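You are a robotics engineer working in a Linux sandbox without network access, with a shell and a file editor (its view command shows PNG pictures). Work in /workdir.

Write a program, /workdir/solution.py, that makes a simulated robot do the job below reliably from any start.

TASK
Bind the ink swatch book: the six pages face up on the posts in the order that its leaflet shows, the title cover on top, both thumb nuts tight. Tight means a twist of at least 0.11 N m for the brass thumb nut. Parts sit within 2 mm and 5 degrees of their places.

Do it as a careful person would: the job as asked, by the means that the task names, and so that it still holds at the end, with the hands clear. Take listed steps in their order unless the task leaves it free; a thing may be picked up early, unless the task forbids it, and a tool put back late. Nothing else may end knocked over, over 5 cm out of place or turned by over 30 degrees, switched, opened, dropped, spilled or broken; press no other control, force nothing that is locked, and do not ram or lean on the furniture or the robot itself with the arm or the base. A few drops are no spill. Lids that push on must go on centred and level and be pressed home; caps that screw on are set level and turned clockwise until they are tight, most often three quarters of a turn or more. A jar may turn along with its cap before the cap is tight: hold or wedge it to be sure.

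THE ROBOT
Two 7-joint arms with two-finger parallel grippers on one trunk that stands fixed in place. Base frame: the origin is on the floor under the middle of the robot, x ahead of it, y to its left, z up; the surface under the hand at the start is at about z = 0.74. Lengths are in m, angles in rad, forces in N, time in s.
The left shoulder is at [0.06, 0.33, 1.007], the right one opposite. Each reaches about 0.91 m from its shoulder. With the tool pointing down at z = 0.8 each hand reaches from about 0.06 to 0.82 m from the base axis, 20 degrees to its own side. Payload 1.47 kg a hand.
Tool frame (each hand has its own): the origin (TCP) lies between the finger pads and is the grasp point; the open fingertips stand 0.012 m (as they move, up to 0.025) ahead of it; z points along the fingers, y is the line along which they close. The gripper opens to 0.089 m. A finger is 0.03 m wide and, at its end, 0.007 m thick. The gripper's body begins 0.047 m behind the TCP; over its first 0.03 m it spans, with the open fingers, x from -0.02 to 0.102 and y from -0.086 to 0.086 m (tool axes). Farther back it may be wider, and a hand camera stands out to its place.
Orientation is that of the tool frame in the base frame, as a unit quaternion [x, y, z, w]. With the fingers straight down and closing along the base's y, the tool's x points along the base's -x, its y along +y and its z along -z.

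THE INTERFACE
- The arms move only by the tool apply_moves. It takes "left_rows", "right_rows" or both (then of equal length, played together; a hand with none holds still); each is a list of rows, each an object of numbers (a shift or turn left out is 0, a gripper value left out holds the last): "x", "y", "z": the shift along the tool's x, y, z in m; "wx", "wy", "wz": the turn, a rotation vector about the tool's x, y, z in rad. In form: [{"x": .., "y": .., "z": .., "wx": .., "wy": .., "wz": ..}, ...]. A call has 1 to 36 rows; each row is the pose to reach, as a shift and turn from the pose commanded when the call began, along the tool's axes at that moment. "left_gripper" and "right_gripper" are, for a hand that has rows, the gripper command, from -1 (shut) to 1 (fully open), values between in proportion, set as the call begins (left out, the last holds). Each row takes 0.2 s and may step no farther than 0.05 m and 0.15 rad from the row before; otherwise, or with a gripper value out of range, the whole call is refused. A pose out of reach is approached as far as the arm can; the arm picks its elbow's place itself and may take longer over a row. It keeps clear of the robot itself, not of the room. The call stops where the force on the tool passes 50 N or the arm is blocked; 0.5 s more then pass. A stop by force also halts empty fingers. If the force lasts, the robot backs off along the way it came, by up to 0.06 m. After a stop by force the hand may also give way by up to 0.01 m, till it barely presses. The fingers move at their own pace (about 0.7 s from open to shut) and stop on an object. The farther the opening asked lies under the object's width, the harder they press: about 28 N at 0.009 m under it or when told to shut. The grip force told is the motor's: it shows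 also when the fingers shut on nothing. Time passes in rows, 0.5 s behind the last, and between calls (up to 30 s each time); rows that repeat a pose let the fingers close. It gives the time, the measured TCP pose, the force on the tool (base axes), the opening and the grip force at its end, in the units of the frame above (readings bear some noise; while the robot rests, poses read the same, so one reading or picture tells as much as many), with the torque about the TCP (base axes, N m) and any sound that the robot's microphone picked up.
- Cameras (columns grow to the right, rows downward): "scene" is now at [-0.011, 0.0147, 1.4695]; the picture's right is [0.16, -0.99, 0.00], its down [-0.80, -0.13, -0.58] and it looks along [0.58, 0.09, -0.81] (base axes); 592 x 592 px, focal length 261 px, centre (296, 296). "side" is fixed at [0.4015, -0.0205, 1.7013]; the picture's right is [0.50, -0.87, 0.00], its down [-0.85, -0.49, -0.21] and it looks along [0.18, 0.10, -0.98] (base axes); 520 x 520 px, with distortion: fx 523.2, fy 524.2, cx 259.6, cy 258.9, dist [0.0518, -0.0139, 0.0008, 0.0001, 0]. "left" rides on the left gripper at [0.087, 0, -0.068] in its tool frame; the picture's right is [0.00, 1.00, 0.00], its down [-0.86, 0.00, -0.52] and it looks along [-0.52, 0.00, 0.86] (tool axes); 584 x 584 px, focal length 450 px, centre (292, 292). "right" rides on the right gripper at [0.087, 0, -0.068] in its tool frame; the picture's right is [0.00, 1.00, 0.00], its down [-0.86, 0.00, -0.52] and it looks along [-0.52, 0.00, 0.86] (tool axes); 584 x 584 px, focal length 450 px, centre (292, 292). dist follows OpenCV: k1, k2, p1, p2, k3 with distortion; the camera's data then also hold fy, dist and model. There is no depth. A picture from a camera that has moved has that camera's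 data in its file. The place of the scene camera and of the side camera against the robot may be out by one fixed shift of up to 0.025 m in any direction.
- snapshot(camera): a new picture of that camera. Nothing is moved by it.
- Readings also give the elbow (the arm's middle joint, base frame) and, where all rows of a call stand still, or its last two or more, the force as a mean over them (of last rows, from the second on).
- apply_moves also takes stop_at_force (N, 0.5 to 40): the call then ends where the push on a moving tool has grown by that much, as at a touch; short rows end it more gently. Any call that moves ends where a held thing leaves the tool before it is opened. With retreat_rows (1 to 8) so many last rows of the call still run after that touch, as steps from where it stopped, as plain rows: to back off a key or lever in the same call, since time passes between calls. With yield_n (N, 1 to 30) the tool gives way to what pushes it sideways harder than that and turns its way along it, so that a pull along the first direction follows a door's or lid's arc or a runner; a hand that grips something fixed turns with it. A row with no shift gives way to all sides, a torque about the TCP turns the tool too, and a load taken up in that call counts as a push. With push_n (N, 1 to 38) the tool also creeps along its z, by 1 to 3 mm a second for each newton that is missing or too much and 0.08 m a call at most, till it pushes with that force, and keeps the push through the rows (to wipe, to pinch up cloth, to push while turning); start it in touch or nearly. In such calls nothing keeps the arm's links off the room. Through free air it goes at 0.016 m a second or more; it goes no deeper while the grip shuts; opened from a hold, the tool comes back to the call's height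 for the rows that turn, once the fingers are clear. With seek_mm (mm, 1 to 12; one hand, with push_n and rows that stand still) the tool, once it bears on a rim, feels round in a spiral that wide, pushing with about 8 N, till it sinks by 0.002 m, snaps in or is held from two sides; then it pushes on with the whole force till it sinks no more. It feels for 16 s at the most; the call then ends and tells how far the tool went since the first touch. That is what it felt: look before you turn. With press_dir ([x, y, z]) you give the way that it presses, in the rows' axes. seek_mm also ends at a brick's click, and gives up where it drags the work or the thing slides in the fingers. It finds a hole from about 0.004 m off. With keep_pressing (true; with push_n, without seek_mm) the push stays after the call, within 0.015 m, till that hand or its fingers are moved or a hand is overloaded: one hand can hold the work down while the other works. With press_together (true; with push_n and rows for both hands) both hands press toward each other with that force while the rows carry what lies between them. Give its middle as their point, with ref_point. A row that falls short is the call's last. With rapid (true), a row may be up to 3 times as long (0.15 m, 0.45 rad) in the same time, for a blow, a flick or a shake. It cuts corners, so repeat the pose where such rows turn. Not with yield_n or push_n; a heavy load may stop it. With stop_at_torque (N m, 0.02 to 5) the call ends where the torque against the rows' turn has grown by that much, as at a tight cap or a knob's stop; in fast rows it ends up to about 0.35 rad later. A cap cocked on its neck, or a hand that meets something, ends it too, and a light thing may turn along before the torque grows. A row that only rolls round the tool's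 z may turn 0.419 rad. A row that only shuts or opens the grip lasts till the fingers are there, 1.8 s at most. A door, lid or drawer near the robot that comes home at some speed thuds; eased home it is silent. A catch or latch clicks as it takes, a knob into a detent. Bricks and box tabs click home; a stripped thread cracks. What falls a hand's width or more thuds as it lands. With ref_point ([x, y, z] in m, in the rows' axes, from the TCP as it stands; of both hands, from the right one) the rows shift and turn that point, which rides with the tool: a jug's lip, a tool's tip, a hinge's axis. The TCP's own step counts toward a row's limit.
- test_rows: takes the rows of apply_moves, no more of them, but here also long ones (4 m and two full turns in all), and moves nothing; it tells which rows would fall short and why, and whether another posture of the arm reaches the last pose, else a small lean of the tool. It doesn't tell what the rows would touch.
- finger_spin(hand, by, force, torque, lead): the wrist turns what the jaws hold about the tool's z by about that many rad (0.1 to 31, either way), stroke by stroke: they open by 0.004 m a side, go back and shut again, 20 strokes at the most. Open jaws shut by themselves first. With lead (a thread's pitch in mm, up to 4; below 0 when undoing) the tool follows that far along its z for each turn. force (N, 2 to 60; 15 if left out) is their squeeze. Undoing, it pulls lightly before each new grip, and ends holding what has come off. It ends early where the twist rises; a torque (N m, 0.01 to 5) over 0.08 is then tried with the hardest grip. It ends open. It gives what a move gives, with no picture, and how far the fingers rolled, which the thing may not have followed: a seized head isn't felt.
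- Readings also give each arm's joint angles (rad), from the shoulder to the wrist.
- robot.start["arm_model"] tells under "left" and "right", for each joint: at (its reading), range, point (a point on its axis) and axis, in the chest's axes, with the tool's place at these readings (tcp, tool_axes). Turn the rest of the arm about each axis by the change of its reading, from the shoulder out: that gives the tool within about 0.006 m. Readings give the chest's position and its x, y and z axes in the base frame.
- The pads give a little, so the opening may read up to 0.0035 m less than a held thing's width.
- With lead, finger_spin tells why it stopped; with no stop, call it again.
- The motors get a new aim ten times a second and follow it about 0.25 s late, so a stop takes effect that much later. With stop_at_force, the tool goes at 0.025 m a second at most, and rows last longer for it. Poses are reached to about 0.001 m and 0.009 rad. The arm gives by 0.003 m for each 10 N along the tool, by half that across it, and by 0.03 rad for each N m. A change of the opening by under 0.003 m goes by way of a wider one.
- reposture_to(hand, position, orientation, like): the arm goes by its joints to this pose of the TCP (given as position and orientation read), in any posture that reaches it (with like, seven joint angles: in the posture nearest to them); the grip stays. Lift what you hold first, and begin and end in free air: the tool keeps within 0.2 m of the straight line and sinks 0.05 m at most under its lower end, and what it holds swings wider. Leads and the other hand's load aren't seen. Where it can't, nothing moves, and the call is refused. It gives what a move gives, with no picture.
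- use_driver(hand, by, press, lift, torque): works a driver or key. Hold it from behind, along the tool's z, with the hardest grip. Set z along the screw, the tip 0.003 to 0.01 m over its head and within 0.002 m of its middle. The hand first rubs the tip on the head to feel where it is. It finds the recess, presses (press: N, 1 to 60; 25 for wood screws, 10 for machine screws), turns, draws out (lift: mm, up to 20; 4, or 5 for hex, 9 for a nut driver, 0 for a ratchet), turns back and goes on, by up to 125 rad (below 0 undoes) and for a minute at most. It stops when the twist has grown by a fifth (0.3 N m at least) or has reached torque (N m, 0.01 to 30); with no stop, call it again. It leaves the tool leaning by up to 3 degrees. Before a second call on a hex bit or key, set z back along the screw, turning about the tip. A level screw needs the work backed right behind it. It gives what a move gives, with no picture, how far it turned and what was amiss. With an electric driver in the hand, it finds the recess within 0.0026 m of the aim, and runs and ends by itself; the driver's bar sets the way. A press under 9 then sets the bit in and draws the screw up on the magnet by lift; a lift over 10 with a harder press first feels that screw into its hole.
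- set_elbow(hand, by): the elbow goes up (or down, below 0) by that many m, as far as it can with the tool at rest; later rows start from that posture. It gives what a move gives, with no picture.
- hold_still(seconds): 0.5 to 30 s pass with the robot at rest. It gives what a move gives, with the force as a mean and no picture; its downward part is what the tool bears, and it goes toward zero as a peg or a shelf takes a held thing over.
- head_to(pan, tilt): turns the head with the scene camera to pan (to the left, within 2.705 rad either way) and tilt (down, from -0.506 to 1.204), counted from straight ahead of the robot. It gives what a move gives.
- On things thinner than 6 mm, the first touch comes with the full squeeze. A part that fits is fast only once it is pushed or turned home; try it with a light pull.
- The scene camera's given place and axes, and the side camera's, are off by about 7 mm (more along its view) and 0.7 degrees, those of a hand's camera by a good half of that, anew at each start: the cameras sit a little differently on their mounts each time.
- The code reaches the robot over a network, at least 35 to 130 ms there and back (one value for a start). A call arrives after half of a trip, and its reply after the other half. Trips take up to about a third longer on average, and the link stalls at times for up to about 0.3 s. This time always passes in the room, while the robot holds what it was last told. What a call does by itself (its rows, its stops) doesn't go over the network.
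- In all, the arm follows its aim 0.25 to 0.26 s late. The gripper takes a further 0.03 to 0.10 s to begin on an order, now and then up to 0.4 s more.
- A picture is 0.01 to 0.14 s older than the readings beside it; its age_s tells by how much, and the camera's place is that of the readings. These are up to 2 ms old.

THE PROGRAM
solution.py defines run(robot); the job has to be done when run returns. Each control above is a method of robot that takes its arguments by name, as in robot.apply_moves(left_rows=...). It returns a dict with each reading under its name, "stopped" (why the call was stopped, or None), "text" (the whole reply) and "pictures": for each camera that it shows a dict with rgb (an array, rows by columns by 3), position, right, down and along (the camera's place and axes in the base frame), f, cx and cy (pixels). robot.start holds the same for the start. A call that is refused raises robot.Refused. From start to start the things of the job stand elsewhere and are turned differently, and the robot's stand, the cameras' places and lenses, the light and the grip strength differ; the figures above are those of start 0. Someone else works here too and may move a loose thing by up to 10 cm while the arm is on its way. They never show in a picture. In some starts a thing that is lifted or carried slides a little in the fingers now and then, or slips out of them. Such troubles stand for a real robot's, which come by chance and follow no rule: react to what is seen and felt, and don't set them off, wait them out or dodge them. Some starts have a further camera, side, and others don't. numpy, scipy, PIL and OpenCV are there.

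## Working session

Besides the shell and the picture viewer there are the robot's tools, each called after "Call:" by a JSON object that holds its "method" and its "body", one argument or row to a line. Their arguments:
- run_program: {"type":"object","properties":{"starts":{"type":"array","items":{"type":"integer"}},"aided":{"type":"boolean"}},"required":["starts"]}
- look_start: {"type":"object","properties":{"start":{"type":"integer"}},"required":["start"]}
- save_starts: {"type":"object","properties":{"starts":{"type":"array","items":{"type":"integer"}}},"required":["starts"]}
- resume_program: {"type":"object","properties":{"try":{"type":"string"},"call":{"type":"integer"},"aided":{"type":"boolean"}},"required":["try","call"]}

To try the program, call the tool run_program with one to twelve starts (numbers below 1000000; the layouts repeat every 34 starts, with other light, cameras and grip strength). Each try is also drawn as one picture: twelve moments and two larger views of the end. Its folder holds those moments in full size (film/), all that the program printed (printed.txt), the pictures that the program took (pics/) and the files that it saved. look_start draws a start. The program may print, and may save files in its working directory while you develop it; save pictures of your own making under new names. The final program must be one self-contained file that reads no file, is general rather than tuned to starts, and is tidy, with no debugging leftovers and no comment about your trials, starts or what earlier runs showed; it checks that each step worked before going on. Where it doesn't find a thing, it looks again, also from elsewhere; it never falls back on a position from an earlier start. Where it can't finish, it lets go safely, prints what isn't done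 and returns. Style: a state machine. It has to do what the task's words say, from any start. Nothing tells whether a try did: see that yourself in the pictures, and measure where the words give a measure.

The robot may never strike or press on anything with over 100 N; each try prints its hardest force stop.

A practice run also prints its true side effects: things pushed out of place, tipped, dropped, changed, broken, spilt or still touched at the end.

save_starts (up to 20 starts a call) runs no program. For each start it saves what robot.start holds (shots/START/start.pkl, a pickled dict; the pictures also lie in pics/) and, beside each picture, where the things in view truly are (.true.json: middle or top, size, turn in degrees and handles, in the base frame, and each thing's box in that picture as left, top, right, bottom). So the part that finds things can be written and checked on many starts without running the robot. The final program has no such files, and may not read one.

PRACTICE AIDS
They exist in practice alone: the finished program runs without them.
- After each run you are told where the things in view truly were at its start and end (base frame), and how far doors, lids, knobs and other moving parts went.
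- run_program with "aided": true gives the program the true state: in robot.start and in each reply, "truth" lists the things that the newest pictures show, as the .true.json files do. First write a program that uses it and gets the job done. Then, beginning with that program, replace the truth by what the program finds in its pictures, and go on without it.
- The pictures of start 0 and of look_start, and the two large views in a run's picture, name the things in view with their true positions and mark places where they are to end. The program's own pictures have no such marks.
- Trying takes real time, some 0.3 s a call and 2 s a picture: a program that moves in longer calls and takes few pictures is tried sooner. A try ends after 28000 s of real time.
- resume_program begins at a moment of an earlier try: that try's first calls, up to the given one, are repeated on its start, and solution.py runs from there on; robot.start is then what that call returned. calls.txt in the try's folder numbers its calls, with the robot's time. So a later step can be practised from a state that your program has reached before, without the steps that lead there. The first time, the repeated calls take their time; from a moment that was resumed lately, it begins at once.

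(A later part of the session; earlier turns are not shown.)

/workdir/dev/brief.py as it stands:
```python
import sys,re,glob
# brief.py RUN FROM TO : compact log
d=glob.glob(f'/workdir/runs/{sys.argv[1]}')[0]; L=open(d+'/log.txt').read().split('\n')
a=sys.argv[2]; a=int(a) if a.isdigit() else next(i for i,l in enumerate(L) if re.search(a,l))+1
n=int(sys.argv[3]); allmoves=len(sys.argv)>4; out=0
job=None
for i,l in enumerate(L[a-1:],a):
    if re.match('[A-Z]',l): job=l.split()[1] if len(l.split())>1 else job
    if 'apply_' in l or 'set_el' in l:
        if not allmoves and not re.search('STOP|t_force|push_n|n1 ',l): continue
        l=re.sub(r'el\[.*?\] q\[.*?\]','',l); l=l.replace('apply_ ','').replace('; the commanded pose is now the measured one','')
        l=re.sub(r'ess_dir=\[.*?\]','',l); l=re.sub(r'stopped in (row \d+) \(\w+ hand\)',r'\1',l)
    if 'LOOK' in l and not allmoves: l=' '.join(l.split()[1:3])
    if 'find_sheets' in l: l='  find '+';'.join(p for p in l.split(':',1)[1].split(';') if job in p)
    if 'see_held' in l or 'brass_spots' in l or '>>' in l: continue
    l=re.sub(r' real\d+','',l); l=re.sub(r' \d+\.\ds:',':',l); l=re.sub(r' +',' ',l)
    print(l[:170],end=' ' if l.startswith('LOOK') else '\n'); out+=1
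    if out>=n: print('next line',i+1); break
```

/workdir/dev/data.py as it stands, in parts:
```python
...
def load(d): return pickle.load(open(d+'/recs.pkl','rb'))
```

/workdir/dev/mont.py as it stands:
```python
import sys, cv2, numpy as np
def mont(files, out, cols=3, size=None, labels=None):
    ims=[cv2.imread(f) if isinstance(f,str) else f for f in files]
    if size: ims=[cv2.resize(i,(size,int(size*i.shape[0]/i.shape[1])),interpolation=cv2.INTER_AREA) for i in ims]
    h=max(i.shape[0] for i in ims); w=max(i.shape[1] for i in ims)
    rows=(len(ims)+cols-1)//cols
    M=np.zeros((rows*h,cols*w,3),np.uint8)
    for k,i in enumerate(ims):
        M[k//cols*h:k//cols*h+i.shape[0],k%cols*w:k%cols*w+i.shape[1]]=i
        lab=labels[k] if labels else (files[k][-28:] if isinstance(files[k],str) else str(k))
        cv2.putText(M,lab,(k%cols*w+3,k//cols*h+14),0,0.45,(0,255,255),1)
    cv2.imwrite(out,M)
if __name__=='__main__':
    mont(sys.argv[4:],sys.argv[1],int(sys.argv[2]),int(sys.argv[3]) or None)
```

View /workdir/dev/m1.png

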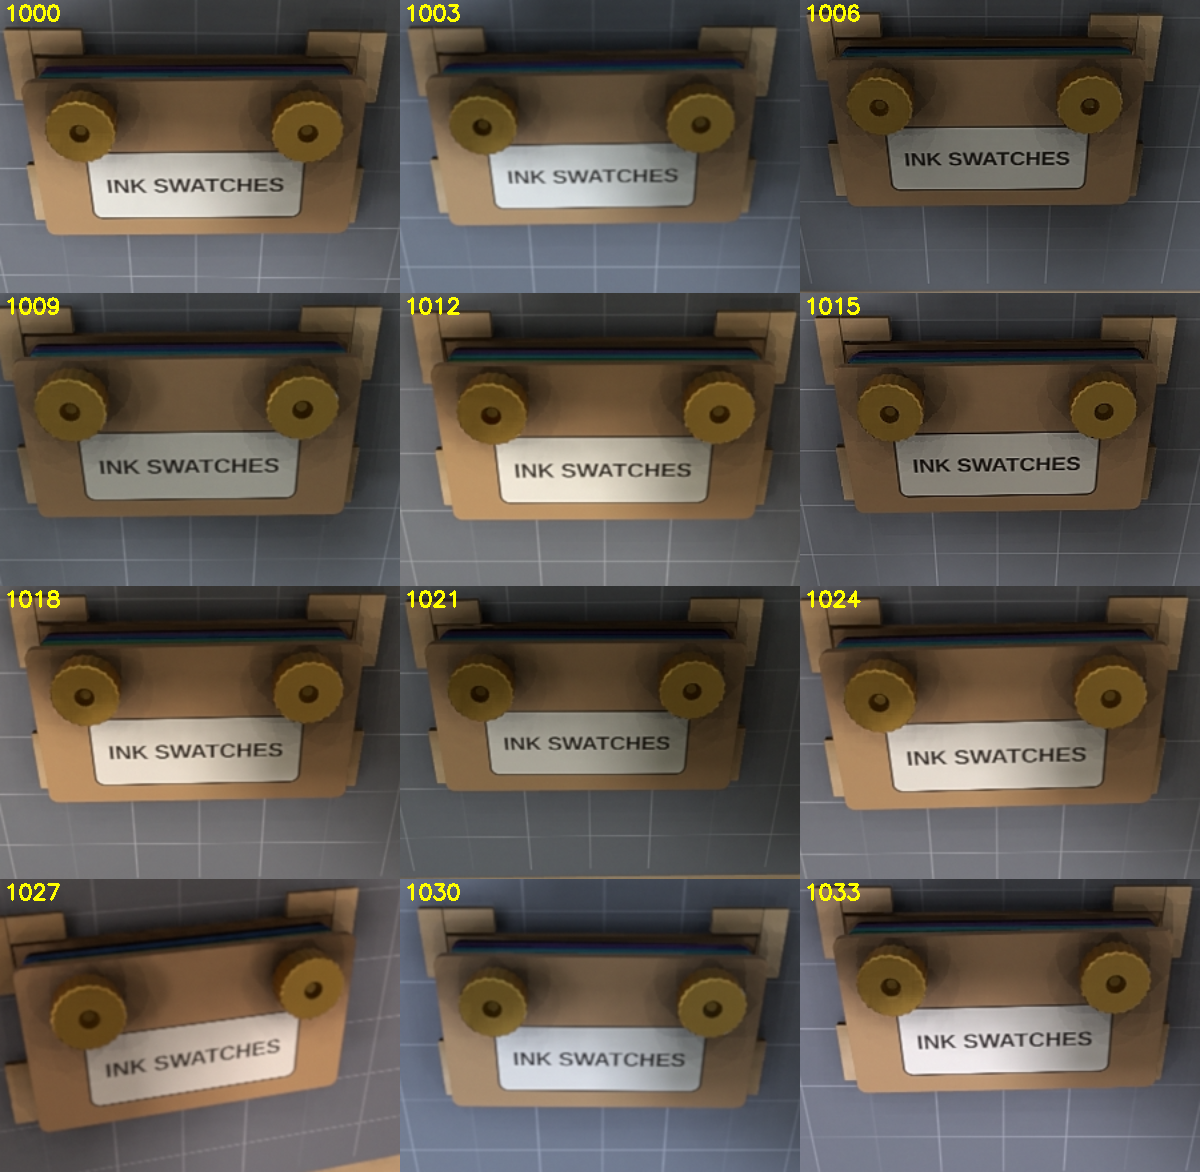

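```bash
cd /workdir && grep -h -A1 "t_torque" runs/022_start314/log.txt runs/022_start336/log.txt | cut -c1-330 | head -20; echo; python3 dev/brief.py 022_start318 'PICK_SHEET title' 130 | cut -c1-200
```

```text
PICK_SHEET title t340 c212
 plan_sheet_grasp: left [660.7 50.4 776.2] y-93 p-0 r0 open68 touchFalse then [550.3 -30. 788.3] y-90 p0 r-0
LOOK v68  refit_sheet: title [660.3 50.2 765.3] yaw-92.9 tilt0.4 s0.93/1.00 T[660. 50. 761.] yaw-93.0 tilt0
 plan_sheet_grasp: left [660.3 50.2 777.8] y-93 p-0 r0 open68 touchFalse then [550.3 -30. 786.7] y-90 p0 r-0
 c217 t352 l n10 [660.4 49.6 778.7] y-93 p0 r0 o67.5 g0 F[ 0.2 0.3 -0.2] t_force=3.5 
 c218 t353 l n1 [660.3 49.5 778.8] y-93 p0 r0 o55.9 g28 F[0.1 0.8 0. ] gripper=-0.01 
LOOK v69  refit_sheet: title [658.6 48. 795.5] yaw-92.9 tilt0.7 s0.89/0.82 T[658. 48. 792.] yaw-93.0 tilt0
THREAD_SHEET title t354 c220
 c222 t357 l n1 [584. -7.1 809.9] y-91 p0 r-0 o63.7 g0 F[-0.1 1.1 -0.6] gripper=0.44 
RECOVER title t357 c222 !! dropped on purpose
FIND_SHEET title t358 c223
LOOK v70  find title [585.5 -6.1 774. ] yaw-89.8 tilt38.8 s0.95
 find title [585.5 -6.2 774.1] yaw-89.9 tilt38.8 s0.95
PICK_SHEET title t362 c225
 plan_sheet_grasp: None
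PUSH_SHEET title t362 c225
 plan_push: left [548.8 -6.3 809.5] y90 p0 r15 shift [54.5 0.1 -0. ] touchFalse
 c227 t374 l n14 [548.2 -7.9 810.3] y90 p0 r15 o0.0 g22 F[-0.5 0. 0.1] t_force=3.5 
 c228 t378 l n16 [602.2 -6.3 810.4] y90 p0 r15 o0.0 g22 F[ 0.7 0. -0.4] t_force=8.0 
 c229 t380 l n7 [579.8 -6.9 810.3] y90 p0 r15 o0.0 g23 F[-0.5 -0.7 0.1] t_force=8.0 
FIND_SHEET title t381 c230
 c232 t385 repost l n0 [564.1 -5.9 944.1] y-180 p-25 r0 o0.0 g23 F[-0.1 -1. 0.9] el[ 16.2 25.4 127.7] q[0.6 0.3 0. 1. ] 
LOOK v71  find title [592.2 -5.9 772.1] yaw-90.8 tilt34.2 s0.97
 find title [592.3 -5.9 772. ] yaw-90.8 tilt34.3 s0.98
PICK_SHEET title t386 c234
 plan_sheet_grasp: None
PUSH_SHEET title t386 c234
 plan_push: left [563.6 4.4 808.3] y89 p-0 r15 shift [39.3 -0.6 0. ] touchTrue
 c236 t397 l n14 [564. 4.1 806.1] y89 p0 r15 o0.0 g20 F[ 0. -0.2 0.2] t_force=3.5 
 c237 t400 l n12 [602.7 3.1 804.9] y89 p0 r15 o0.0 g20 F[-0.4 -0.2 0.7] t_force=8.0 
 c238 t401 l n5 [586.8 2.8 806.4] y89 p0 r15 o0.0 g20 F[-0.1 0.8 0.2] t_force=8.0 
FIND_SHEET title t402 c239
 c241 t406 repost l n0 [571. -5.9 942.5] y-180 p-25 r0 o0.0 g20 F[ 0.4 -0.3 -0.1] el[ 16.4 25.1 127.6] q[ 0.7 0.3 -0. 0.9] 
LOOK v72  find title [621. -11.5 757.2] yaw-87.3 tilt1.3 s0.97
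 find title [621. -11.4 757.2] yaw-87.3 tilt1.4 s0.98
PICK_SHEET title t407 c243
 plan_sheet_grasp: left [622.8 -42.5 777.6] y85 p-10 r0 open73 touchTrue then [550.7 -61.2 795.8] y82 p-10 r0
LOOK v73  refit_sheet: title [621.3 -10.8 756.8] yaw-87.4 tilt1.4 s0.86/1.00 T[621. -11. 753.] yaw-87.0 tilt0
 plan_sheet_grasp: left [623.2 -41.9 777.2] y85 p-10 r0 open73 touchTrue then [550.7 -61.2 795.8] y82 p-10 r0
 c247 t418 l n12 [622.2 -42.8 779.7] y85 p-10 r0 o73.3 g1 F[-0.1 0.2 1.6] t_force=3.5 STOP row 6: the force on the tool changed by as much as was asked; the commanded pos
 c248 t419 l n1 [622.6 -42.5 781.1] y85 p-10 r-0 o43.9 g0 F[0.7 0.3 2.1] gripper=-0.01 
 c249 t420 l n1 [621.9 -43.3 780. ] y85 p-10 r-0 o72.7 g0 F[-0.9 0.5 0.4] gripper=0.64 
FIND_SHEET title t421 c250
LOOK v74  find title [621.1 -11.7 757. ] yaw-87.3 tilt0.9 s0.96
 find title [621.1 -11.8 757. ] yaw-87.4 tilt1.2 s0.96
PICK_SHEET title t425 c252
 plan_sheet_grasp: left [621.6 -14.6 778.7] y-79 p-10 r0 open67 touchTrue then [550.7 -32.9 795.9] y-82 p-10 r-0
LOOK v75  refit_sheet: title [621.2 -12.1 756.7] yaw-87.2 tilt0.5 s0.95/1.00 T[621. -11. 753.] yaw-87.0 tilt0
 plan_sheet_grasp: left [621.7 -14.9 778.7] y-79 p-10 r0 open67 touchTrue then [550.7 -32.9 796.2] y-82 p-10 r-0
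 c256 t437 l n12 [621.1 -17.1 773.9] y-79 p-10 r-0 o67.0 g0 F[0.3 0.4 1.4] t_force=3.5 
 c257 t438 l n1 [621.3 -18.8 777.1] y-80 p-10 r0 o56.3 g26 F[-2.4 1.3 7.1] gripper=-0.01 
 c258 t439 l n2 [620.2 -15.7 799.3] y-79 p-10 r-0 o44.0 g0 F[-0.5 0.1 0.6] STOP row 2: the held thing left the tool
RECOVER title t439 c258 !! stopped in row 2 (left hand): the held thing left the tool; the commanded pose is now the measured one
FIND_SHEET title t440 c259
LOOK v76  find title [623.9 -10.9 757.3] yaw-80.8 tilt1.1 s0.98
 find title [623.9 -10.9 757.3] yaw-80.9 tilt0.9 s0.98
PICK_SHEET title t443 c261
 plan_sheet_grasp: left [625.8 -22.7 775.1] y99 p-0 r0 open68 touchTrue then [550.3 -42. 791.9] y90 p-0 r0
LOOK v77  refit_sheet: title [623.6 -10.1 757.1] yaw-80.9 tilt0.8 s0.86/1.00 T[623. -11. 753.] yaw-81.0 tilt0
 plan_sheet_grasp: left [625.5 -22. 775.1] y99 p-0 r0 open68 touchTrue then [550.3 -42. 792.2] y90 p-0 r0
 c265 t455 l n12 [626.8 -21.5 771.6] y99 p0 r-0 o68.0 g0 F[0.3 0.3 0.9] t_force=3.5 STOP row 10: the force on the tool changed by as much as was asked; the commanded pose
 c266 t456 l n1 [626.5 -22.9 774.5] y99 p0 r0 o56.0 g28 F[-2.4 0.4 4.2] gripper=-0.01 
LOOK v78  refit_sheet: title [624.9 -8.4 785.2] yaw-80.4 tilt0.8 s0.96/0.84 T[624. -8. 781.] yaw-80.0 tilt1
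THREAD_SHEET title t457 c268
LOOK v79  refit_sheet: title [549.7 -32. 796.3] yaw-89.8 tilt0.2 s0.95/0.84 T[549. -31. 793.] yaw-90.0 tilt0
LOOK v80  refit_sheet: title [549.8 -30.3 788.3] yaw-90.3 tilt0.4 s0.93/0.84 T[549. -30. 785.] yaw-90.0 tilt0
 c273 t462 l n14 [551.5 -42.1 805. ] y90 p0 r1 o56.0 g28 F[-0.4 -0.3 0.5] t_force=3.5 STOP row 6: the force on the tool changed by as much as was asked; the commanded pos
BACK_OFF title t462 c273
LOOK v81  refit_sheet: title [550.7 -30.2 798.6] yaw-89.8 tilt0.3 s0.95/0.84 T[550. -29. 795.] yaw-90.0 tilt0
THREAD_SHEET title t463 c275
LOOK v82  refit_sheet: title [550.8 -30.2 798.8] yaw-89.8 tilt0.2 s0.94/0.84 T[550. -29. 795.] yaw-90.0 tilt0
LOOK v83  refit_sheet: title [549.8 -29.9 788.4] yaw-90.3 tilt0.4 s0.93/0.84 T[549. -29. 785.] yaw-90.0 tilt0
 c280 t467 l n14 [550.4 -41.7 804.6] y90 p0 r1 o56.0 g28 F[-0.2 0.4 0.7] t_force=3.5 STOP row 5: the force on the tool changed by as much as was asked; the commanded pose
BACK_OFF title t467 c280
LOOK v84  refit_sheet: title [550.3 -28.5 798.6] yaw-89.7 tilt0.2 s0.95/0.84 T[550. -28. 795.] yaw-90.0 tilt0
THREAD_SHEET title t468 c282
LOOK v85  refit_sheet: title [551.8 -30.7 798.7] yaw-90.2 tilt0.3 s0.95/0.84 T[551. -30. 795.] yaw-90.0 tilt0
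LOOK v86  refit_sheet: title [551.5 -30.4 788.8] yaw-89.7 tilt0.2 s0.94/0.84 T[551. -30. 785.] yaw-90.0 tilt0
 c287 t472 l n14 [550.9 -43. 805.1] y89 p-0 r1 o56.0 g28 F[0.3 0.5 0.5] t_force=3.5 STOP row 5: the force on the tool changed by as much as was asked; the commanded pose 
BACK_OFF title t472 c287
LOOK v87  refit_sheet: title [551.5 -31. 799.8] yaw-90.2 tilt0.3 s0.94/0.84 T[551. -30. 796.] yaw-90.0 tilt0
THREAD_SHEET title t473 c289
LOOK v88  refit_sheet: title [550.1 -29.5 797.2] yaw-90.2 tilt0.3 s0.95/0.84 T[549. -29. 793.] yaw-90.0 tilt0
LOOK v89  refit_sheet: title [549.6 -28.2 788.8] yaw-89.7 tilt0.4 s0.95/0.84 T[549. -28. 785.] yaw-90.0 tilt0
LOOK v90  refit_sheet: title [551.1 -28.6 789.6] yaw-90.1 tilt0.1 s0.95/0.84 T[551. -28. 786.] yaw-90.0 tilt0
LOOK v91  refit_sheet: title [549.7 -28.4 789.6] yaw-90.1 tilt0.1 s0.92/0.84 T[549. -28. 786.] yaw-90.0 tilt0
 c298 t479 l n15 [549.8 -40.5 805. ] y90 p0 r0 o56.0 g28 F[-0.4 0. 0.6] t_force=3.5 STOP row 5: the force on the tool changed by as much as was asked; the commanded pose 
BACK_OFF title t479 c298
LOOK v92  refit_sheet: title [548.8 -29.7 798.6] yaw-89.6 tilt0.0 s0.94/0.84 T[548. -29. 795.] yaw-90.0 tilt0
THREAD_SHEET title t480 c300
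LOOK v93  refit_sheet: title [549.3 -29.7 798.5] yaw-90.1 tilt0.1 s0.94/0.84 T[549. -29. 795.] yaw-90.0 tilt0
LOOK v94  refit_sheet: title [548.9 -28.8 789. ] yaw-90.2 tilt0.1 s0.95/0.84 T[548. -28. 785.] yaw-90.0 tilt0
LOOK v95  refit_sheet: title [548.6 -30.8 789.2] yaw-89.8 tilt0.2 s0.92/0.84 T[548. -30. 785.] yaw-90.0 tilt0
LOOK v96  refit_sheet: title [549.8 -30.6 788.9] yaw-89.8 tilt0.2 s0.89/0.84 T[549. -30. 785.] yaw-90.0 tilt0
LOOK v97  refit_sheet: title [550.1 -30.2 789.2] yaw-89.8 tilt0.2 s0.93/0.84 T[549. -30. 786.] yaw-90.0 tilt0
 c311 t487 l n15 [549.6 -41.4 804.9] y89 p-0 r0 o56.0 g28 F[0.8 0.4 1. ] t_force=3.5 STOP row 6: the force on the tool changed by as much as was asked; the commanded pose
BACK_OFF title t487 c311
LOOK v98  refit_sheet: title [549.3 -29.6 799.1] yaw-90.3 tilt0.4 s0.95/0.84 T[549. -29. 796.] yaw-90.0 tilt0
THREAD_SHEET title t488 c313
next line 595
```

```bash
cd /workdir && ls runs/022_start318/v08*.png | head -3; grep -n "FIND_POSTS" -A14 runs/022_start318/log.txt | cut -c1-210 | head -70; grep -h -A1 "_torque=" runs/022_start314/log.txt runs/022_start336/log.txt | cut -c1-330 | head; grep -h -A1 "finger " runs/022_start314/log.txt | cut -c1-400
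```

```text
runs/022_start318/v080.png
runs/022_start318/v081.png
runs/022_start318/v082.png
618:FIND_POSTS title t502 c326 real609
619-    c327 t506 apply_ l n14 [554.  -19.2 863. ] y-90 p1 r-0 o89.0 g0 F[-0.4  0.1  1.4] el[ 20.8  18.8 122.7] q[ 0.8  0.6 -0.3  2.1] gripper=1.0 
620-    c328 t506 apply_ l n2 [550.4 -18.4 865. ] y-90 p-0 r-0 o89.0 g0 F[-0.3 -0.1  0.8] el[ 20.7  19.2 123. ] q[ 0.8  0.6 -0.3  2.1]  
621-    c329 LOOK v103 l [550.2 -19.3 864.5] y-91 p-0 r-0
622-    c330 t510 apply_ l n13 [553.8 -29.2 867.7] y-180 p-5 r0 o89.0 g0 F[ 0.9 -1.   0.5] el[ 21.2  21.5 123.4] q[0.6 0.5 0.  0.7] gripper=1.0 
623-    c331 LOOK v104 l [553.4 -29.3 867.8] y-180 p-5 r-0
624-    c332 t513 apply_ l n13 [550.  -41.5 863.5] y90 p-0 r0 o89.0 g0 F[-0.5  1.2  0.2] el[ 24.6  23.1 121.8] q[ 0.4  0.6  0.3 -0.8] gripper=1.0 
625-    c333 LOOK v105 l [550.3 -41.  863.4] y90 p0 r0
626-    c334 t519 apply_ l n21 [550.8 -58.4 863.2] y-111 p-20 r-8 o89.0 g0 F[-0.5  0.6  0.6] el[ 23.4  13.1 114.4] q[ 0.9  0.9 -0.3  1.9] gripper=1.0 
627-    c335 t520 apply_ l n4 [550.2 -59.4 859.8] y-90 p-25 r0 o89.0 g0 F[ 0.2 -0.2 -0.9] el[ 23.2  11.7 112.6] q[ 1.   1.  -0.4  2.3]  
628-    c336 LOOK v106 l [550.4 -60.  859.4] y-90 p-25 r0
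629-      measure_cover: None
630-RECOVER title t520 c336 real626 !! the posts are not to be seen
631-    c337 t522 apply_ l n2 [549.3 -60.1 890.2] y-90 p-25 r0 o89.0 g0 F[ 0.3 -0.1  0.3] el[ 23.4  12.1 112.6] q[ 0.9  1.  -0.4  2.3]  
632-FIND_SHEET title t522 c337 real627
--
764:FIND_POSTS title t594 c403 real729
765-    c404 t599 apply_ l n21 [547.4 -72.7 844. ] y156 p0 r-0 o88.7 g0 F[ 0.7  0.4 -0.4] el[ 24.1  19.4 120.1] q[0.6 0.7 0.1 0.3] gripper=1.0 
766-    c405 t602 apply_ l n16 [549.7 -18.4 863.8] y-90 p0 r0 o88.7 g0 F[-0.7 -0.1  1.1] el[ 20.   19.3 122.8] q[ 0.9  0.6 -0.3  2.1]  
767-    c406 LOOK v132 l [549.7 -18.5 863.7] y-90 p0 r0
768-    c407 t606 apply_ l n13 [553.7 -31.8 866.2] y-180 p-5 r-0 o88.7 g0 F[-0.3 -1.1 -0.5] el[ 21.   21.2 123.7] q[ 0.7  0.5 -0.   0.7] gripper=1.0 
769-    c408 LOOK v133 l [553.2 -31.2 866.1] y-180 p-5 r-0
770-    c409 t609 apply_ l n13 [550.6 -40.5 865.3] y90 p-0 r-0 o88.7 g0 F[ 0.1  0.5 -0.1] el[ 23.9  22.9 122.3] q[ 0.5  0.6  0.2 -0.8] gripper=1.0 
771-    c410 LOOK v134 l [551.3 -39.8 865.4] y90 p-0 r-0
772-    c411 t614 apply_ l n21 [550.9 -58.8 861.6] y-111 p-20 r-8 o88.7 g0 F[ 0.  -0.1  0.2] el[ 22.9  12.2 114.1] q[ 0.9  0.9 -0.3  1.9] gripper=1.0 
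773-    c412 t616 apply_ l n4 [549.6 -60.3 861.5] y-90 p-25 r-0 o88.7 g0 F[-0.3 -0.2  0.1] el[ 23.2  11.8 112.6] q[ 1.   1.  -0.4  2.3]  
774-    c413 LOOK v135 l [549.4 -60.9 861.4] y-90 p-25 r-0
775-      measure_cover: None
776-RECOVER title t616 c413 real750 !! the posts are not to be seen
777-    c414 t617 apply_ l n2 [549.9 -60.  891. ] y-90 p-25 r-0 o88.7 g0 F[-0.4 -0.6 -0.4] el[ 23.3  11.9 113. ] q[ 1.   1.  -0.4  2.3]  
778-FIND_SHEET title t617 c414 real751
--
922:FIND_POSTS title t694 c486 real868
923-    c487 t699 apply_ l n21 [546.7 -71.  842.8] y156 p-0 r0 o88.8 g0 F[ 0.3  0.6 -0.4] el[ 23.2  19.2 120.6] q[0.7 0.7 0.  0.3] gripper=1.0 
924-    c488 t702 apply_ l n16 [550.1 -19.7 864. ] y-90 p0 r0 o88.8 g0 F[-0.5  0.4 -0.6] el[ 19.9  18.6 122.8] q[ 0.9  0.6 -0.3  2.1]  
925-    c489 LOOK v164 l [550.3 -19.6 864.2] y-90 p0 r0
926-    c490 t706 apply_ l n13 [553.4 -29.6 865.5] y180 p-5 r-0 o88.8 g0 F[-0.3 -0.5  0.1] el[ 20.8  20.7 123.2] q[ 0.7  0.5 -0.1  0.7] gripper=1.0 
927-    c491 LOOK v165 l [552.8 -29.1 865.5] y180 p-5 r-0
928-    c492 t709 apply_ l n13 [551.8 -41.6 865.4] y90 p-0 r0 o88.8 g0 F[-0.1  0.3 -0.8] el[ 23.7  22.6 122.1] q[ 0.5  0.6  0.2 -0.8] gripper=1.0 
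929-    c493 LOOK v166 l [552.  -40.9 865.2] y90 p-0 r0
930-      measure_cover: [546.6 -30.1 756. ] yaw-91.3 tilt0.0 s0.71 T[546. -30. 768.] yaw-91.0 tilt3
931-FIND_SHEET title t709 c493 real885
932-    c494 t713 apply_ l n14 [ 522.3 -145.2  934.6] y180 p-25 r0 o88.8 g0 F[ 0.2 -0.4  0.5] el[ 16.1  17.9 124.2] q[ 1.   0.5 -0.2  1.1] gripper=1.0 
933-    c495 LOOK v167 l [ 522.2 -145.   934.3] y180 p-25 r0
934-      find_sheets 1.1s: red [545.9 -30.3 774.3] yaw-91.2 tilt3.7 s0.95; title [ 544.1 -145.   765.2] yaw-3.2 tilt0.8 s0.98
935-      find_sheets 0.3s: 
936-PICK_SHEET title t713 c495 real891
    c442 t1031 apply_ r n17 [616.5 -48.2 801.9] y-112 p-1 r-0 o20.1 g29 F[0.  1.2 0.3] el[ 27.9 -25.7 119.4] q[ 0.3  0.7  0.3 -0.6] _torque=0.16 push_n=3 ess_dir=[ 0. -0.  1.] STOP stopped in row 4 (right hand): the torque grew by the amount asked; the commanded pose is now the measured one
      >> right joints allow a turn about the tool's z of: [4.189, -2.793] | stopped in row 4 (right hand): the torque grew by the amount asked; the commanded pose is now the measured one [-0.03, 0.0, -0.05]
--
    c450 t1046 apply_ r n17 [ 616.8 -112.4  801.1] y-138 p-0 r-0 o19.5 g28 F[-0.7  0.3  0.1] el[ 26.7 -27.3 121.4] q[ 0.2  0.6  0.2 -0.3] _torque=0.16 push_n=3 ess_dir=[-0.  0.  1.] STOP stopped in row 7 (right hand): the torque grew by the amount asked; the commanded pose is now the measured one
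      >> right joints allow a turn about the tool's z of: [3.84, -3.142] | stopped in row 7 (right hand): the torque grew by the amount asked; the commanded pose is now the measured one [0.0, 0.02, -0.07]
--
    c466 t1011 apply_ r n17 [616.1 101.6 801.3] y-87 p0 r-0 o19.8 g28 F[-1.   1.   0.3] el[ 29.8 -17.6 109.9] q[ 0.5  1.1  0.3 -0.9] _torque=0.16 push_n=3 ess_dir=[ 0. -0.  1.] STOP stopped in row 3 (right hand): the torque grew by the amount asked; the commanded pose is now the measured one
      >> right joints allow a turn about the tool's z of: [4.189, -2.269] | stopped in row 3 (right hand): the torque grew by the amount asked; the commanded pose is now the measured one [-0.01, 0.08, -0.09]
--
    c474 t1023 apply_ r n17 [616.2  38.6 801.2] y-92 p0 r0 o20.4 g28 F[-1.7 -1.2  0.4] el[ 29.5 -21.6 115.2] q[ 0.4  0.9  0.3 -0.8] _torque=0.16 push_n=3 ess_dir=[-0. -0.  1.] STOP stopped in row 3 (right hand): the torque grew by the amount asked; the commanded pose is now the measured one
    c310 t591 finger r n0 [616.  -48.6 804. ] y26 p0 r0 o30.9 g0 F[ 0.3 -0.2 -0.4] el[ 24.1 -17.9 118.9] q[ 0.8  0.7 -0.4  3. ] by=31.0 force=15 torque=0.16 lead=0.8 
      >> fingers rolled: 18.85 | strokes: 7 [-0.01, -0.01, 0.0]
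--
    c316 t662 finger r n0 [615.8 -47.9 803.4] y26 p-0 r-1 o31.0 g0 F[-0.2 -0.7  0.7] el[ 23.5 -17.3 118.8] q[ 0.8  0.8 -0.5  2.9] by=31.0 force=15 torque=0.16 lead=0.8 
      >> fingers rolled: 18.85 | strokes: 7 [0.01, -0.02, 0.02]
--
    c322 t685 finger r n0 [616.7 -48.  801.7] y-173 p0 r-0 o30.8 g0 F[ 0.  -0.7 -0.3] el[ 26.8 -23.4 119.6] q[0.4 0.7 0.1 0.4] by=31.0 force=15 torque=0.16 lead=0.8 STOP the twist at the wrist rose to the torque asked for
      >> fingers rolled: 0.297 | strokes: 2 | stopped: the twist at the wrist rose to the torque asked for [0.01, 0.0, 0.01]
--
    c423 t926 finger r n0 [ 617.  -111.8  804.7] y21 p0 r-1 o31.0 g0 F[ 0.3  0.2 -0.5] el[ 23.1 -18.5 120.5] q[ 0.8  0.7 -0.5  2.9] by=31.0 force=15 torque=0.16 lead=0.8 
      >> fingers rolled: 18.85 | strokes: 7 [0.0, 0.01, 0.02]
--
    c429 t996 finger r n0 [ 616.1 -112.6  804.2] y21 p0 r-0 o30.8 g0 F[0.1 0.4 0.2] el[ 23.2 -19.1 120.4] q[ 0.8  0.7 -0.5  2.9] by=31.0 force=15 torque=0.16 lead=0.8 
      >> fingers rolled: 18.85 | strokes: 7 [-0.01, 0.02, 0.0]
--
    c435 t1020 finger r n0 [ 617.4 -112.   802.8] y175 p-0 r-0 o29.9 g0 F[-0.3  0.  -0.5] el[ 25.9 -25.1 121.1] q[ 0.4  0.6 -0.   0.5] by=31.0 force=15 torque=0.16 lead=0.8 STOP the twist at the wrist rose to the torque asked for
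      >> fingers rolled: 0.297 | strokes: 2 | stopped: the twist at the wrist rose to the torque asked for [0.0, 0.0, -0.04]
```

```bash
cd /workdir && python3 dev/mont.py dev/m1.png 3 420 runs/022_start318/v067.png runs/022_start318/v070.png runs/022_start318/v072.png runs/022_start318/v080.png runs/022_start318/v083.png runs/022_start318/v102.png
```

```text
(no output)
```

View /workdir/dev/m1.png

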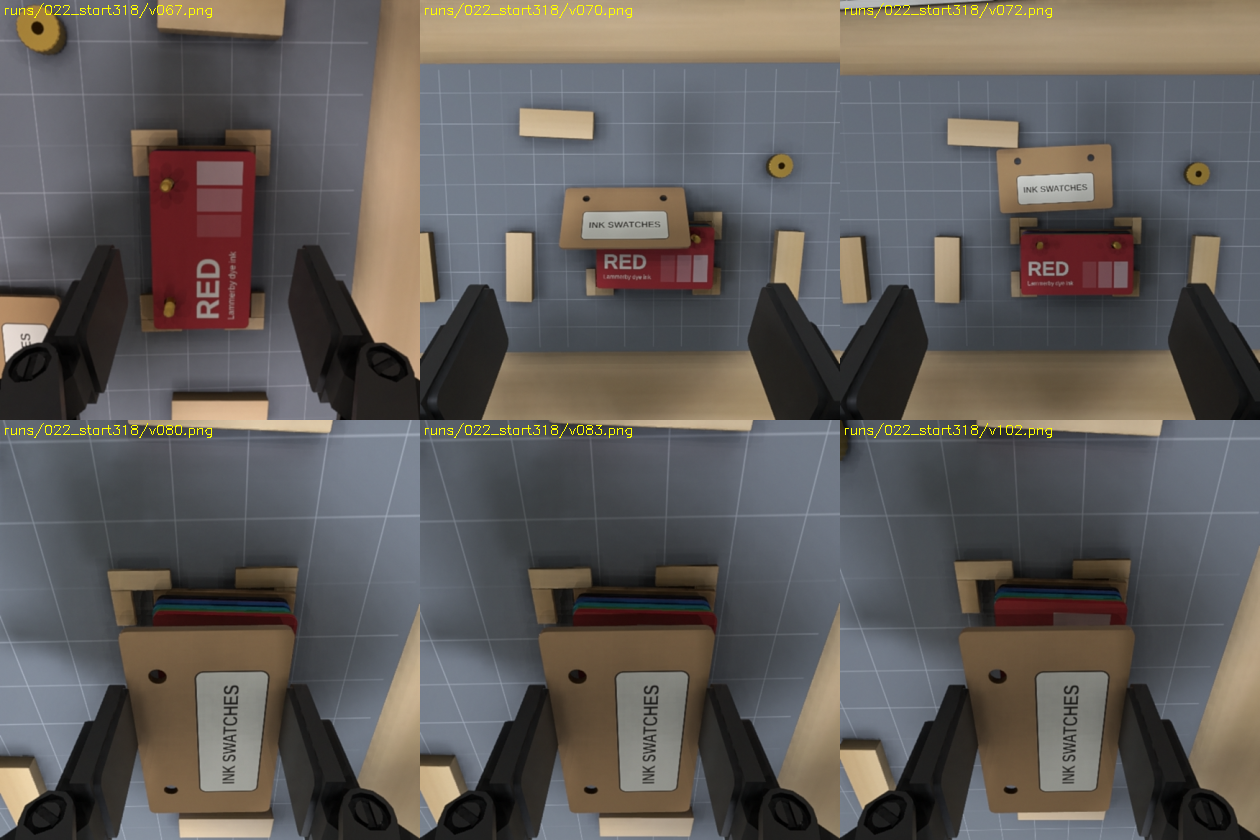

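```bash
cd /workdir && python3 - <<'E'
import pickle,glob
for k in range(70,82):
    d=pickle.load(open(f'runs/022_start318/v{k:03d}.pkl','rb'))
    print(k,[(t['name'][:5],t['centre'],t.get('yaw'),t.get('tilt')) for t in d['truth'] if t['name'][:3] in('pos','red')])
E
python3 dev/brief.py 022_start316 'PICK_SHEET red' 60 | cut -c1-190
```

```text
70 [('red s', [0.55, -0.03, 0.769], -91.0, 0), ('post ', [0.55, -0.03, 0.767], -90.0, 0)]
71 [('red s', [0.55, -0.03, 0.769], -91.0, 0), ('post ', [0.55, -0.03, 0.767], -90.0, 0)]
72 [('red s', [0.548, -0.03, 0.77], -90.0, 3), ('post ', [0.549, -0.03, 0.768], -90.0, 3)]
73 [('red s', [0.548, -0.03, 0.77], -90.0, 3), ('post ', [0.549, -0.03, 0.768], -90.0, 3)]
74 [('red s', [0.543, -0.03, 0.77], -91.0, 3), ('post ', [0.544, -0.03, 0.769], -91.0, 3)]
75 [('red s', [0.543, -0.03, 0.77], -91.0, 3), ('post ', [0.544, -0.03, 0.769], -91.0, 3)]
76 [('red s', [0.543, -0.03, 0.77], -91.0, 3), ('post ', [0.544, -0.03, 0.769], -91.0, 3)]
77 [('red s', [0.543, -0.03, 0.77], -91.0, 3), ('post ', [0.544, -0.03, 0.769], -91.0, 3)]
78 [('red s', [0.543, -0.03, 0.77], -91.0, 3), ('post ', [0.544, -0.03, 0.769], -91.0, 3)]
79 [('red s', [0.543, -0.03, 0.77], -91.0, 3), ('post ', [0.544, -0.03, 0.769], -91.0, 3)]
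80 [('red s', [0.543, -0.03, 0.77], -91.0, 3), ('post ', [0.544, -0.03, 0.769], -91.0, 3)]
81 [('red s', [0.543, -0.03, 0.77], -91.0, 3), ('post ', [0.544, -0.03, 0.769], -91.0, 3)]
PICK_SHEET red t277 c188
 plan_sheet_grasp: left [590.6 -45.9 777.7] y177 p-0 r0 open64 touchFalse then [600.6 69.6 791.4] y90 p-0 r-0
LOOK v62  refit_sheet: red [591. -45.7 763.9] yaw-3.0 tilt0.4 s0.90/1.00 T[590. -45. 761.] yaw-3.0 tilt0
 plan_sheet_grasp: left [591. -45.7 777.8] y177 p-0 r0 open64 touchFalse then [600.6 69.6 791.4] y90 p-0 r-0
 c192 t284 l n10 [591.7 -45.2 777.2] y177 p-0 r0 o64.0 g0 F[-0.8 0.1 0.1] t_force=3.5 
 c193 t285 l n1 [591.7 -45.1 777.4] y177 p-0 r0 o52.1 g28 F[-0.2 0.4 -0.2] gripper=-0.1 
LOOK v63  refit_sheet: red [591.4 -44.1 793.8] yaw-3.3 tilt1.1 s0.96/0.81 T[591. -43. 791.] yaw-3.0 tilt1
THREAD_SHEET red t286 c195
 c197 t291 l n1 [606.8 72.1 810.5] y87 p0 r1 o59.7 g0 F[ 0.2 -0.4 0.3] gripper=0.35 
RECOVER red t291 c197 !! dropped on purpose
FIND_SHEET red t292 c198
LOOK v64  find 
 find red [605.1 73.2 781.1] yaw-93.3 tilt21.2 s0.97
PICK_SHEET red t295 c200
 plan_sheet_grasp: None
PUSH_SHEET red t295 c200
 plan_push: left [645.3 70.7 793. ] y-93 p-0 r0 shift [-33.9 1.9 -0. ] touchFalse
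 c202 t308 l n13 [645.6 71.1 794.2] y-93 p-0 r0 o0.2 g23 F[ 0.1 1. -0.8] t_force=3.5 
 c203 t311 l n11 [612.7 72.5 794.4] y-94 p-0 r0 o0.2 g23 F[-0.2 0. -0.2] t_force=8.0 
 c204 t312 l n5 [625. 72.3 794.5] y-94 p-0 r0 o0.2 g22 F[-0.2 -0.6 0.4] t_force=8.0 
FIND_SHEET red t313 c205
LOOK v65  find red [587.5 74. 771.1] yaw-89.0 tilt1.2 s0.98
 find red [587.5 74. 771.2] yaw-89.0 tilt1.5 s0.98
PICK_SHEET red t316 c207
 plan_sheet_grasp: left [587.5 74. 790.2] y-89 p-0 r0 open64 touchTrue then [600.6 69.6 795.2] y-90 p0 r0
LOOK v66  refit_sheet: red [588. 74.3 771.4] yaw-89.1 tilt0.3 s0.96/1.00 T[587. 75. 768.] yaw-89.0 tilt0
 plan_sheet_grasp: left [588. 74.3 790.2] y-89 p-0 r0 open64 touchTrue then [600.6 69.6 795.4] y-90 p0 r0
 c211 t330 l n12 [588.4 73.9 786.5] y-89 p0 r0 o63.9 g0 F[-0.5 0.3 2.3] t_force=3.5 
 c212 t331 l n1 [590.4 73.9 790.3] y-89 p0 r1 o40.2 g1 F[1.2 1.1 6.9] gripper=-0.1 
 c213 t333 l n1 [589.9 73.9 790.6] y-89 p0 r1 o63.9 g0 F[ 0.4 0.4 -0.8] gripper=0.44 
FIND_SHEET red t335 c215
LOOK v67  find red [569.9 73.2 768.8] yaw-90.0 tilt30.8 s0.96
 find red [570. 73.2 768.8] yaw-90.0 tilt30.8 s0.96
PICK_SHEET red t338 c217
 plan_sheet_grasp: None
PUSH_SHEET red t338 c217
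 plan_push: left [536.6 73.1 776.8] y90 p-0 r0 shift [14. -0. 0.] touchTrue
 c219 t352 l n14 [537.6 72.5 776.4] y90 p-0 r0 o0.0 g23 F[0.1 0.8 0.6] t_force=3.5 STOP row 14: the force on the tool changed by as much as was asked; the commanded pose 
 c220 t353 l n6 [544.5 72.5 776.4] y90 p-0 r0 o0.0 g22 F[-0.9 0.3 1.8] t_force=8.0 STOP row 5: the force on the tool changed by as much as was asked; the commanded pose n
 c221 t354 l n2 [544.3 72.5 776.4] y90 p-0 r-0 o0.0 g23 F[ 2.7 -1.4 2.3] t_force=8.0 
FIND_SHEET red t355 c222
LOOK v68  find red [569.9 73.4 768.1] yaw-89.8 tilt30.3 s0.96
 find red [569.9 73.4 768.2] yaw-89.7 tilt30.4 s0.96
PICK_SHEET red t360 c225
 plan_sheet_grasp: None
PUSH_SHEET red t360 c225
 plan_push: left [578.2 137.4 793. ] y-180 p-0 r0 shift [ 0.1 -16. -0. ] touchFalse
 c227 t371 l n14 [576.3 137.7 792.6] y-179 p-0 r0 o0.1 g23 F[-0.1 0. -0.4] t_force=3.5 
 c228 t372 l n6 [577.5 121.3 793.2] y-179 p-0 r0 o0.1 g22 F[ 0.4 -0.2 0.5] t_force=8.0 
 c229 t374 l n3 [577.4 128.4 793. ] y-179 p-0 r0 o0.1 g23 F[ 0. -0.4 -0.2] t_force=8.0 
FIND_SHEET red t374 c230
LOOK v69  find red [565. 66.1 766.5] yaw-89.7 tilt25.9 s0.97
next line 434
```

```bash
cd /workdir && grep -n "FIND_NUT\|RECOVER\|measure_nut\|plan_nut" runs/022_start335/log.txt | tail -62 | head -16 | cut -c1-230; ls runs/022_start335/v*.png | tail -1; ls runs/022_start316/v*.png | tail -1
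```

```text
915:      plan_nut_rescue 1.5s: None
916:FIND_NUT 1 t1025 c512 real1385
933:      measure_nut 1.3s: [869.7  46.6 745. ] tilt178.3 az-174 s0.77/1.00 T[717. 101. 778.] yaw-25.0 tilt0 T[871.  47. 745.] yaw-47.0 tilt180
935:      plan_nut_grasp 7.0s: None
936:      plan_nut_rescue 1.4s: None
937:FIND_NUT 1 t1054 c522 real1413
954:      measure_nut 1.3s: [869.9  46.5 745.2] tilt179.5 az-172 s0.74/1.00 T[717. 101. 778.] yaw-25.0 tilt0 T[871.  47. 745.] yaw-47.0 tilt180
956:      plan_nut_grasp 7.2s: None
957:      plan_nut_rescue 1.5s: None
958:FIND_NUT 1 t1082 c532 real1443
975:      measure_nut 1.3s: [870.1  46.5 745. ] tilt177.7 az-30 s0.77/1.00 T[717. 101. 778.] yaw-25.0 tilt0 T[871.  47. 745.] yaw-47.0 tilt180
977:      plan_nut_grasp 7.1s: None
978:      plan_nut_rescue 1.6s: None
979:FIND_NUT 1 t1111 c542 real1473
996:      measure_nut 1.5s: [869.9  46.4 745.1] tilt179.4 az-70 s0.75/1.00 T[717. 101. 778.] yaw-25.0 tilt0 T[871.  47. 745.] yaw-47.0 tilt180
998:      plan_nut_grasp 8.0s: None
runs/022_start335/v195.png
runs/022_start316/v091.png
```

```bash
cd /workdir && python3 dev/mont.py dev/m1.png 3 420 runs/022_start316/v065.png runs/022_start316/v067.png runs/022_start316/v091.png runs/022_start335/v193.png runs/022_start335/v194.png runs/022_start335/v195.png; grep -n "PUSH_SHEET\|plan_push\|find_sheets.*red \[" runs/022_start316/log.txt | tail -48 | grep -v PUSH_SHEET | sed -E 's/.*(red \[[^;]*).*/\1/' | uniq | cut -c1-140
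```

```text
red [565.   66.1 766.5] yaw-89.7 tilt25.9 s0.97
red [564.9  66.1 766.5] yaw-89.7 tilt26.1 s0.95
438:      plan_push 0.2s: left [530.6  65.8 776.8] y90 p-0 r0 shift [20.   0.1 -0. ] touchTrue
red [565.3  66.2 766.8] yaw-89.7 tilt25.5 s0.97
red [565.3  66.2 766.9] yaw-89.7 tilt25.5 s0.97
450:      plan_push 0.1s: left [599.7  66.5 793. ] y-90 p-0 r0 shift [-11.   -0.1   0. ] touchFalse
red [557.3  66.5 764.7] yaw-89.8 tilt20.1 s0.98
red [557.3  66.5 764.8] yaw-89.8 tilt20.2 s0.98
464:      plan_push 0.2s: left [592.7  66.7 793. ] y-90 p-0 r0 shift [-11.  -0.   0.] touchFalse
red [551.7  66.4 763.4] yaw-89.7 tilt18.8 s1.00
red [551.7  66.4 763.5] yaw-89.7 tilt18.9 s1.00
red [556.1  68.1 764.5] yaw-89.9 tilt19.8 s1.00
red [556.1  68.1 764.6] yaw-89.9 tilt19.9 s1.00
495:      plan_push 0.2s: right [556.3   4.1 781. ] y-180 p-0 r0 shift [-0.1 16.   0. ] touchFalse
red [553.8  80.  764. ] yaw-89.8 tilt19.1 s0.98
red [553.8  80.  764. ] yaw-89.8 tilt19.3 s0.98
red [555.5  80.1 764.4] yaw-89.5 tilt19.8 s0.97
red [555.5  80.1 764.4] yaw-89.4 tilt19.8 s0.98
red [556.8  80.1 764.3] yaw-90.0 tilt20.4 s0.99
red [556.8  80.1 764.3] yaw-90.0 tilt20.5 s0.99
544:      plan_push 0.1s: left [556.8 144.1 781. ] y-180 p-0 r0 shift [  0. -16.  -0.] touchFalse
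red [555.4  72.6 764.4] yaw-90.9 tilt19.5 s1.00
red [555.4  72.6 764.4] yaw-90.9 tilt19.6 s1.00
red [556.5  72.6 764.4] yaw-90.8 tilt19.5 s1.00
red [556.5  72.6 764.5] yaw-90.8 tilt19.7 s1.00
red [558.3  72.8 764.6] yaw-90.9 tilt19.8 s0.98
red [558.3  72.9 764.7] yaw-90.9 tilt19.9 s0.98
592:      plan_push 0.1s: right [523.   83.4 776.8] y89 p-0 r0 shift [17.  -0.3  0. ] touchTrue
red [558.7  73.1 764.7] yaw-90.3 tilt20.5 s0.99
red [558.7  73.1 764.7] yaw-90.4 tilt20.7 s0.99
607:      plan_push 0.2s: right [549.   14.1 781. ] y180 p-0 r0 shift [ 0.1 11.  -0. ] touchFalse
red [557.6  82.  764.6] yaw-90.0 tilt20.4 s0.99
red [557.6  82.  764.5] yaw-90.0 tilt20.7 s0.99
621:      plan_push 0.1s: right [592.9  82.  793. ] y-90 p-0 r0 shift [-11.   0.  -0.] touchFalse
red [552.4  82.5 763.8] yaw-89.7 tilt18.4 s0.98
red [552.4  82.5 763.9] yaw-89.7 tilt18.5 s0.98
red [554.3  83.  764. ] yaw-90.1 tilt18.9 s0.98
red [554.3  83.  764. ] yaw-90.2 tilt19.3 s0.95
red [556.4  83.6 764.2] yaw-90.0 tilt19.8 s1.00
red [556.4  83.6 764.2] yaw-90.0 tilt19.9 s1.00
```

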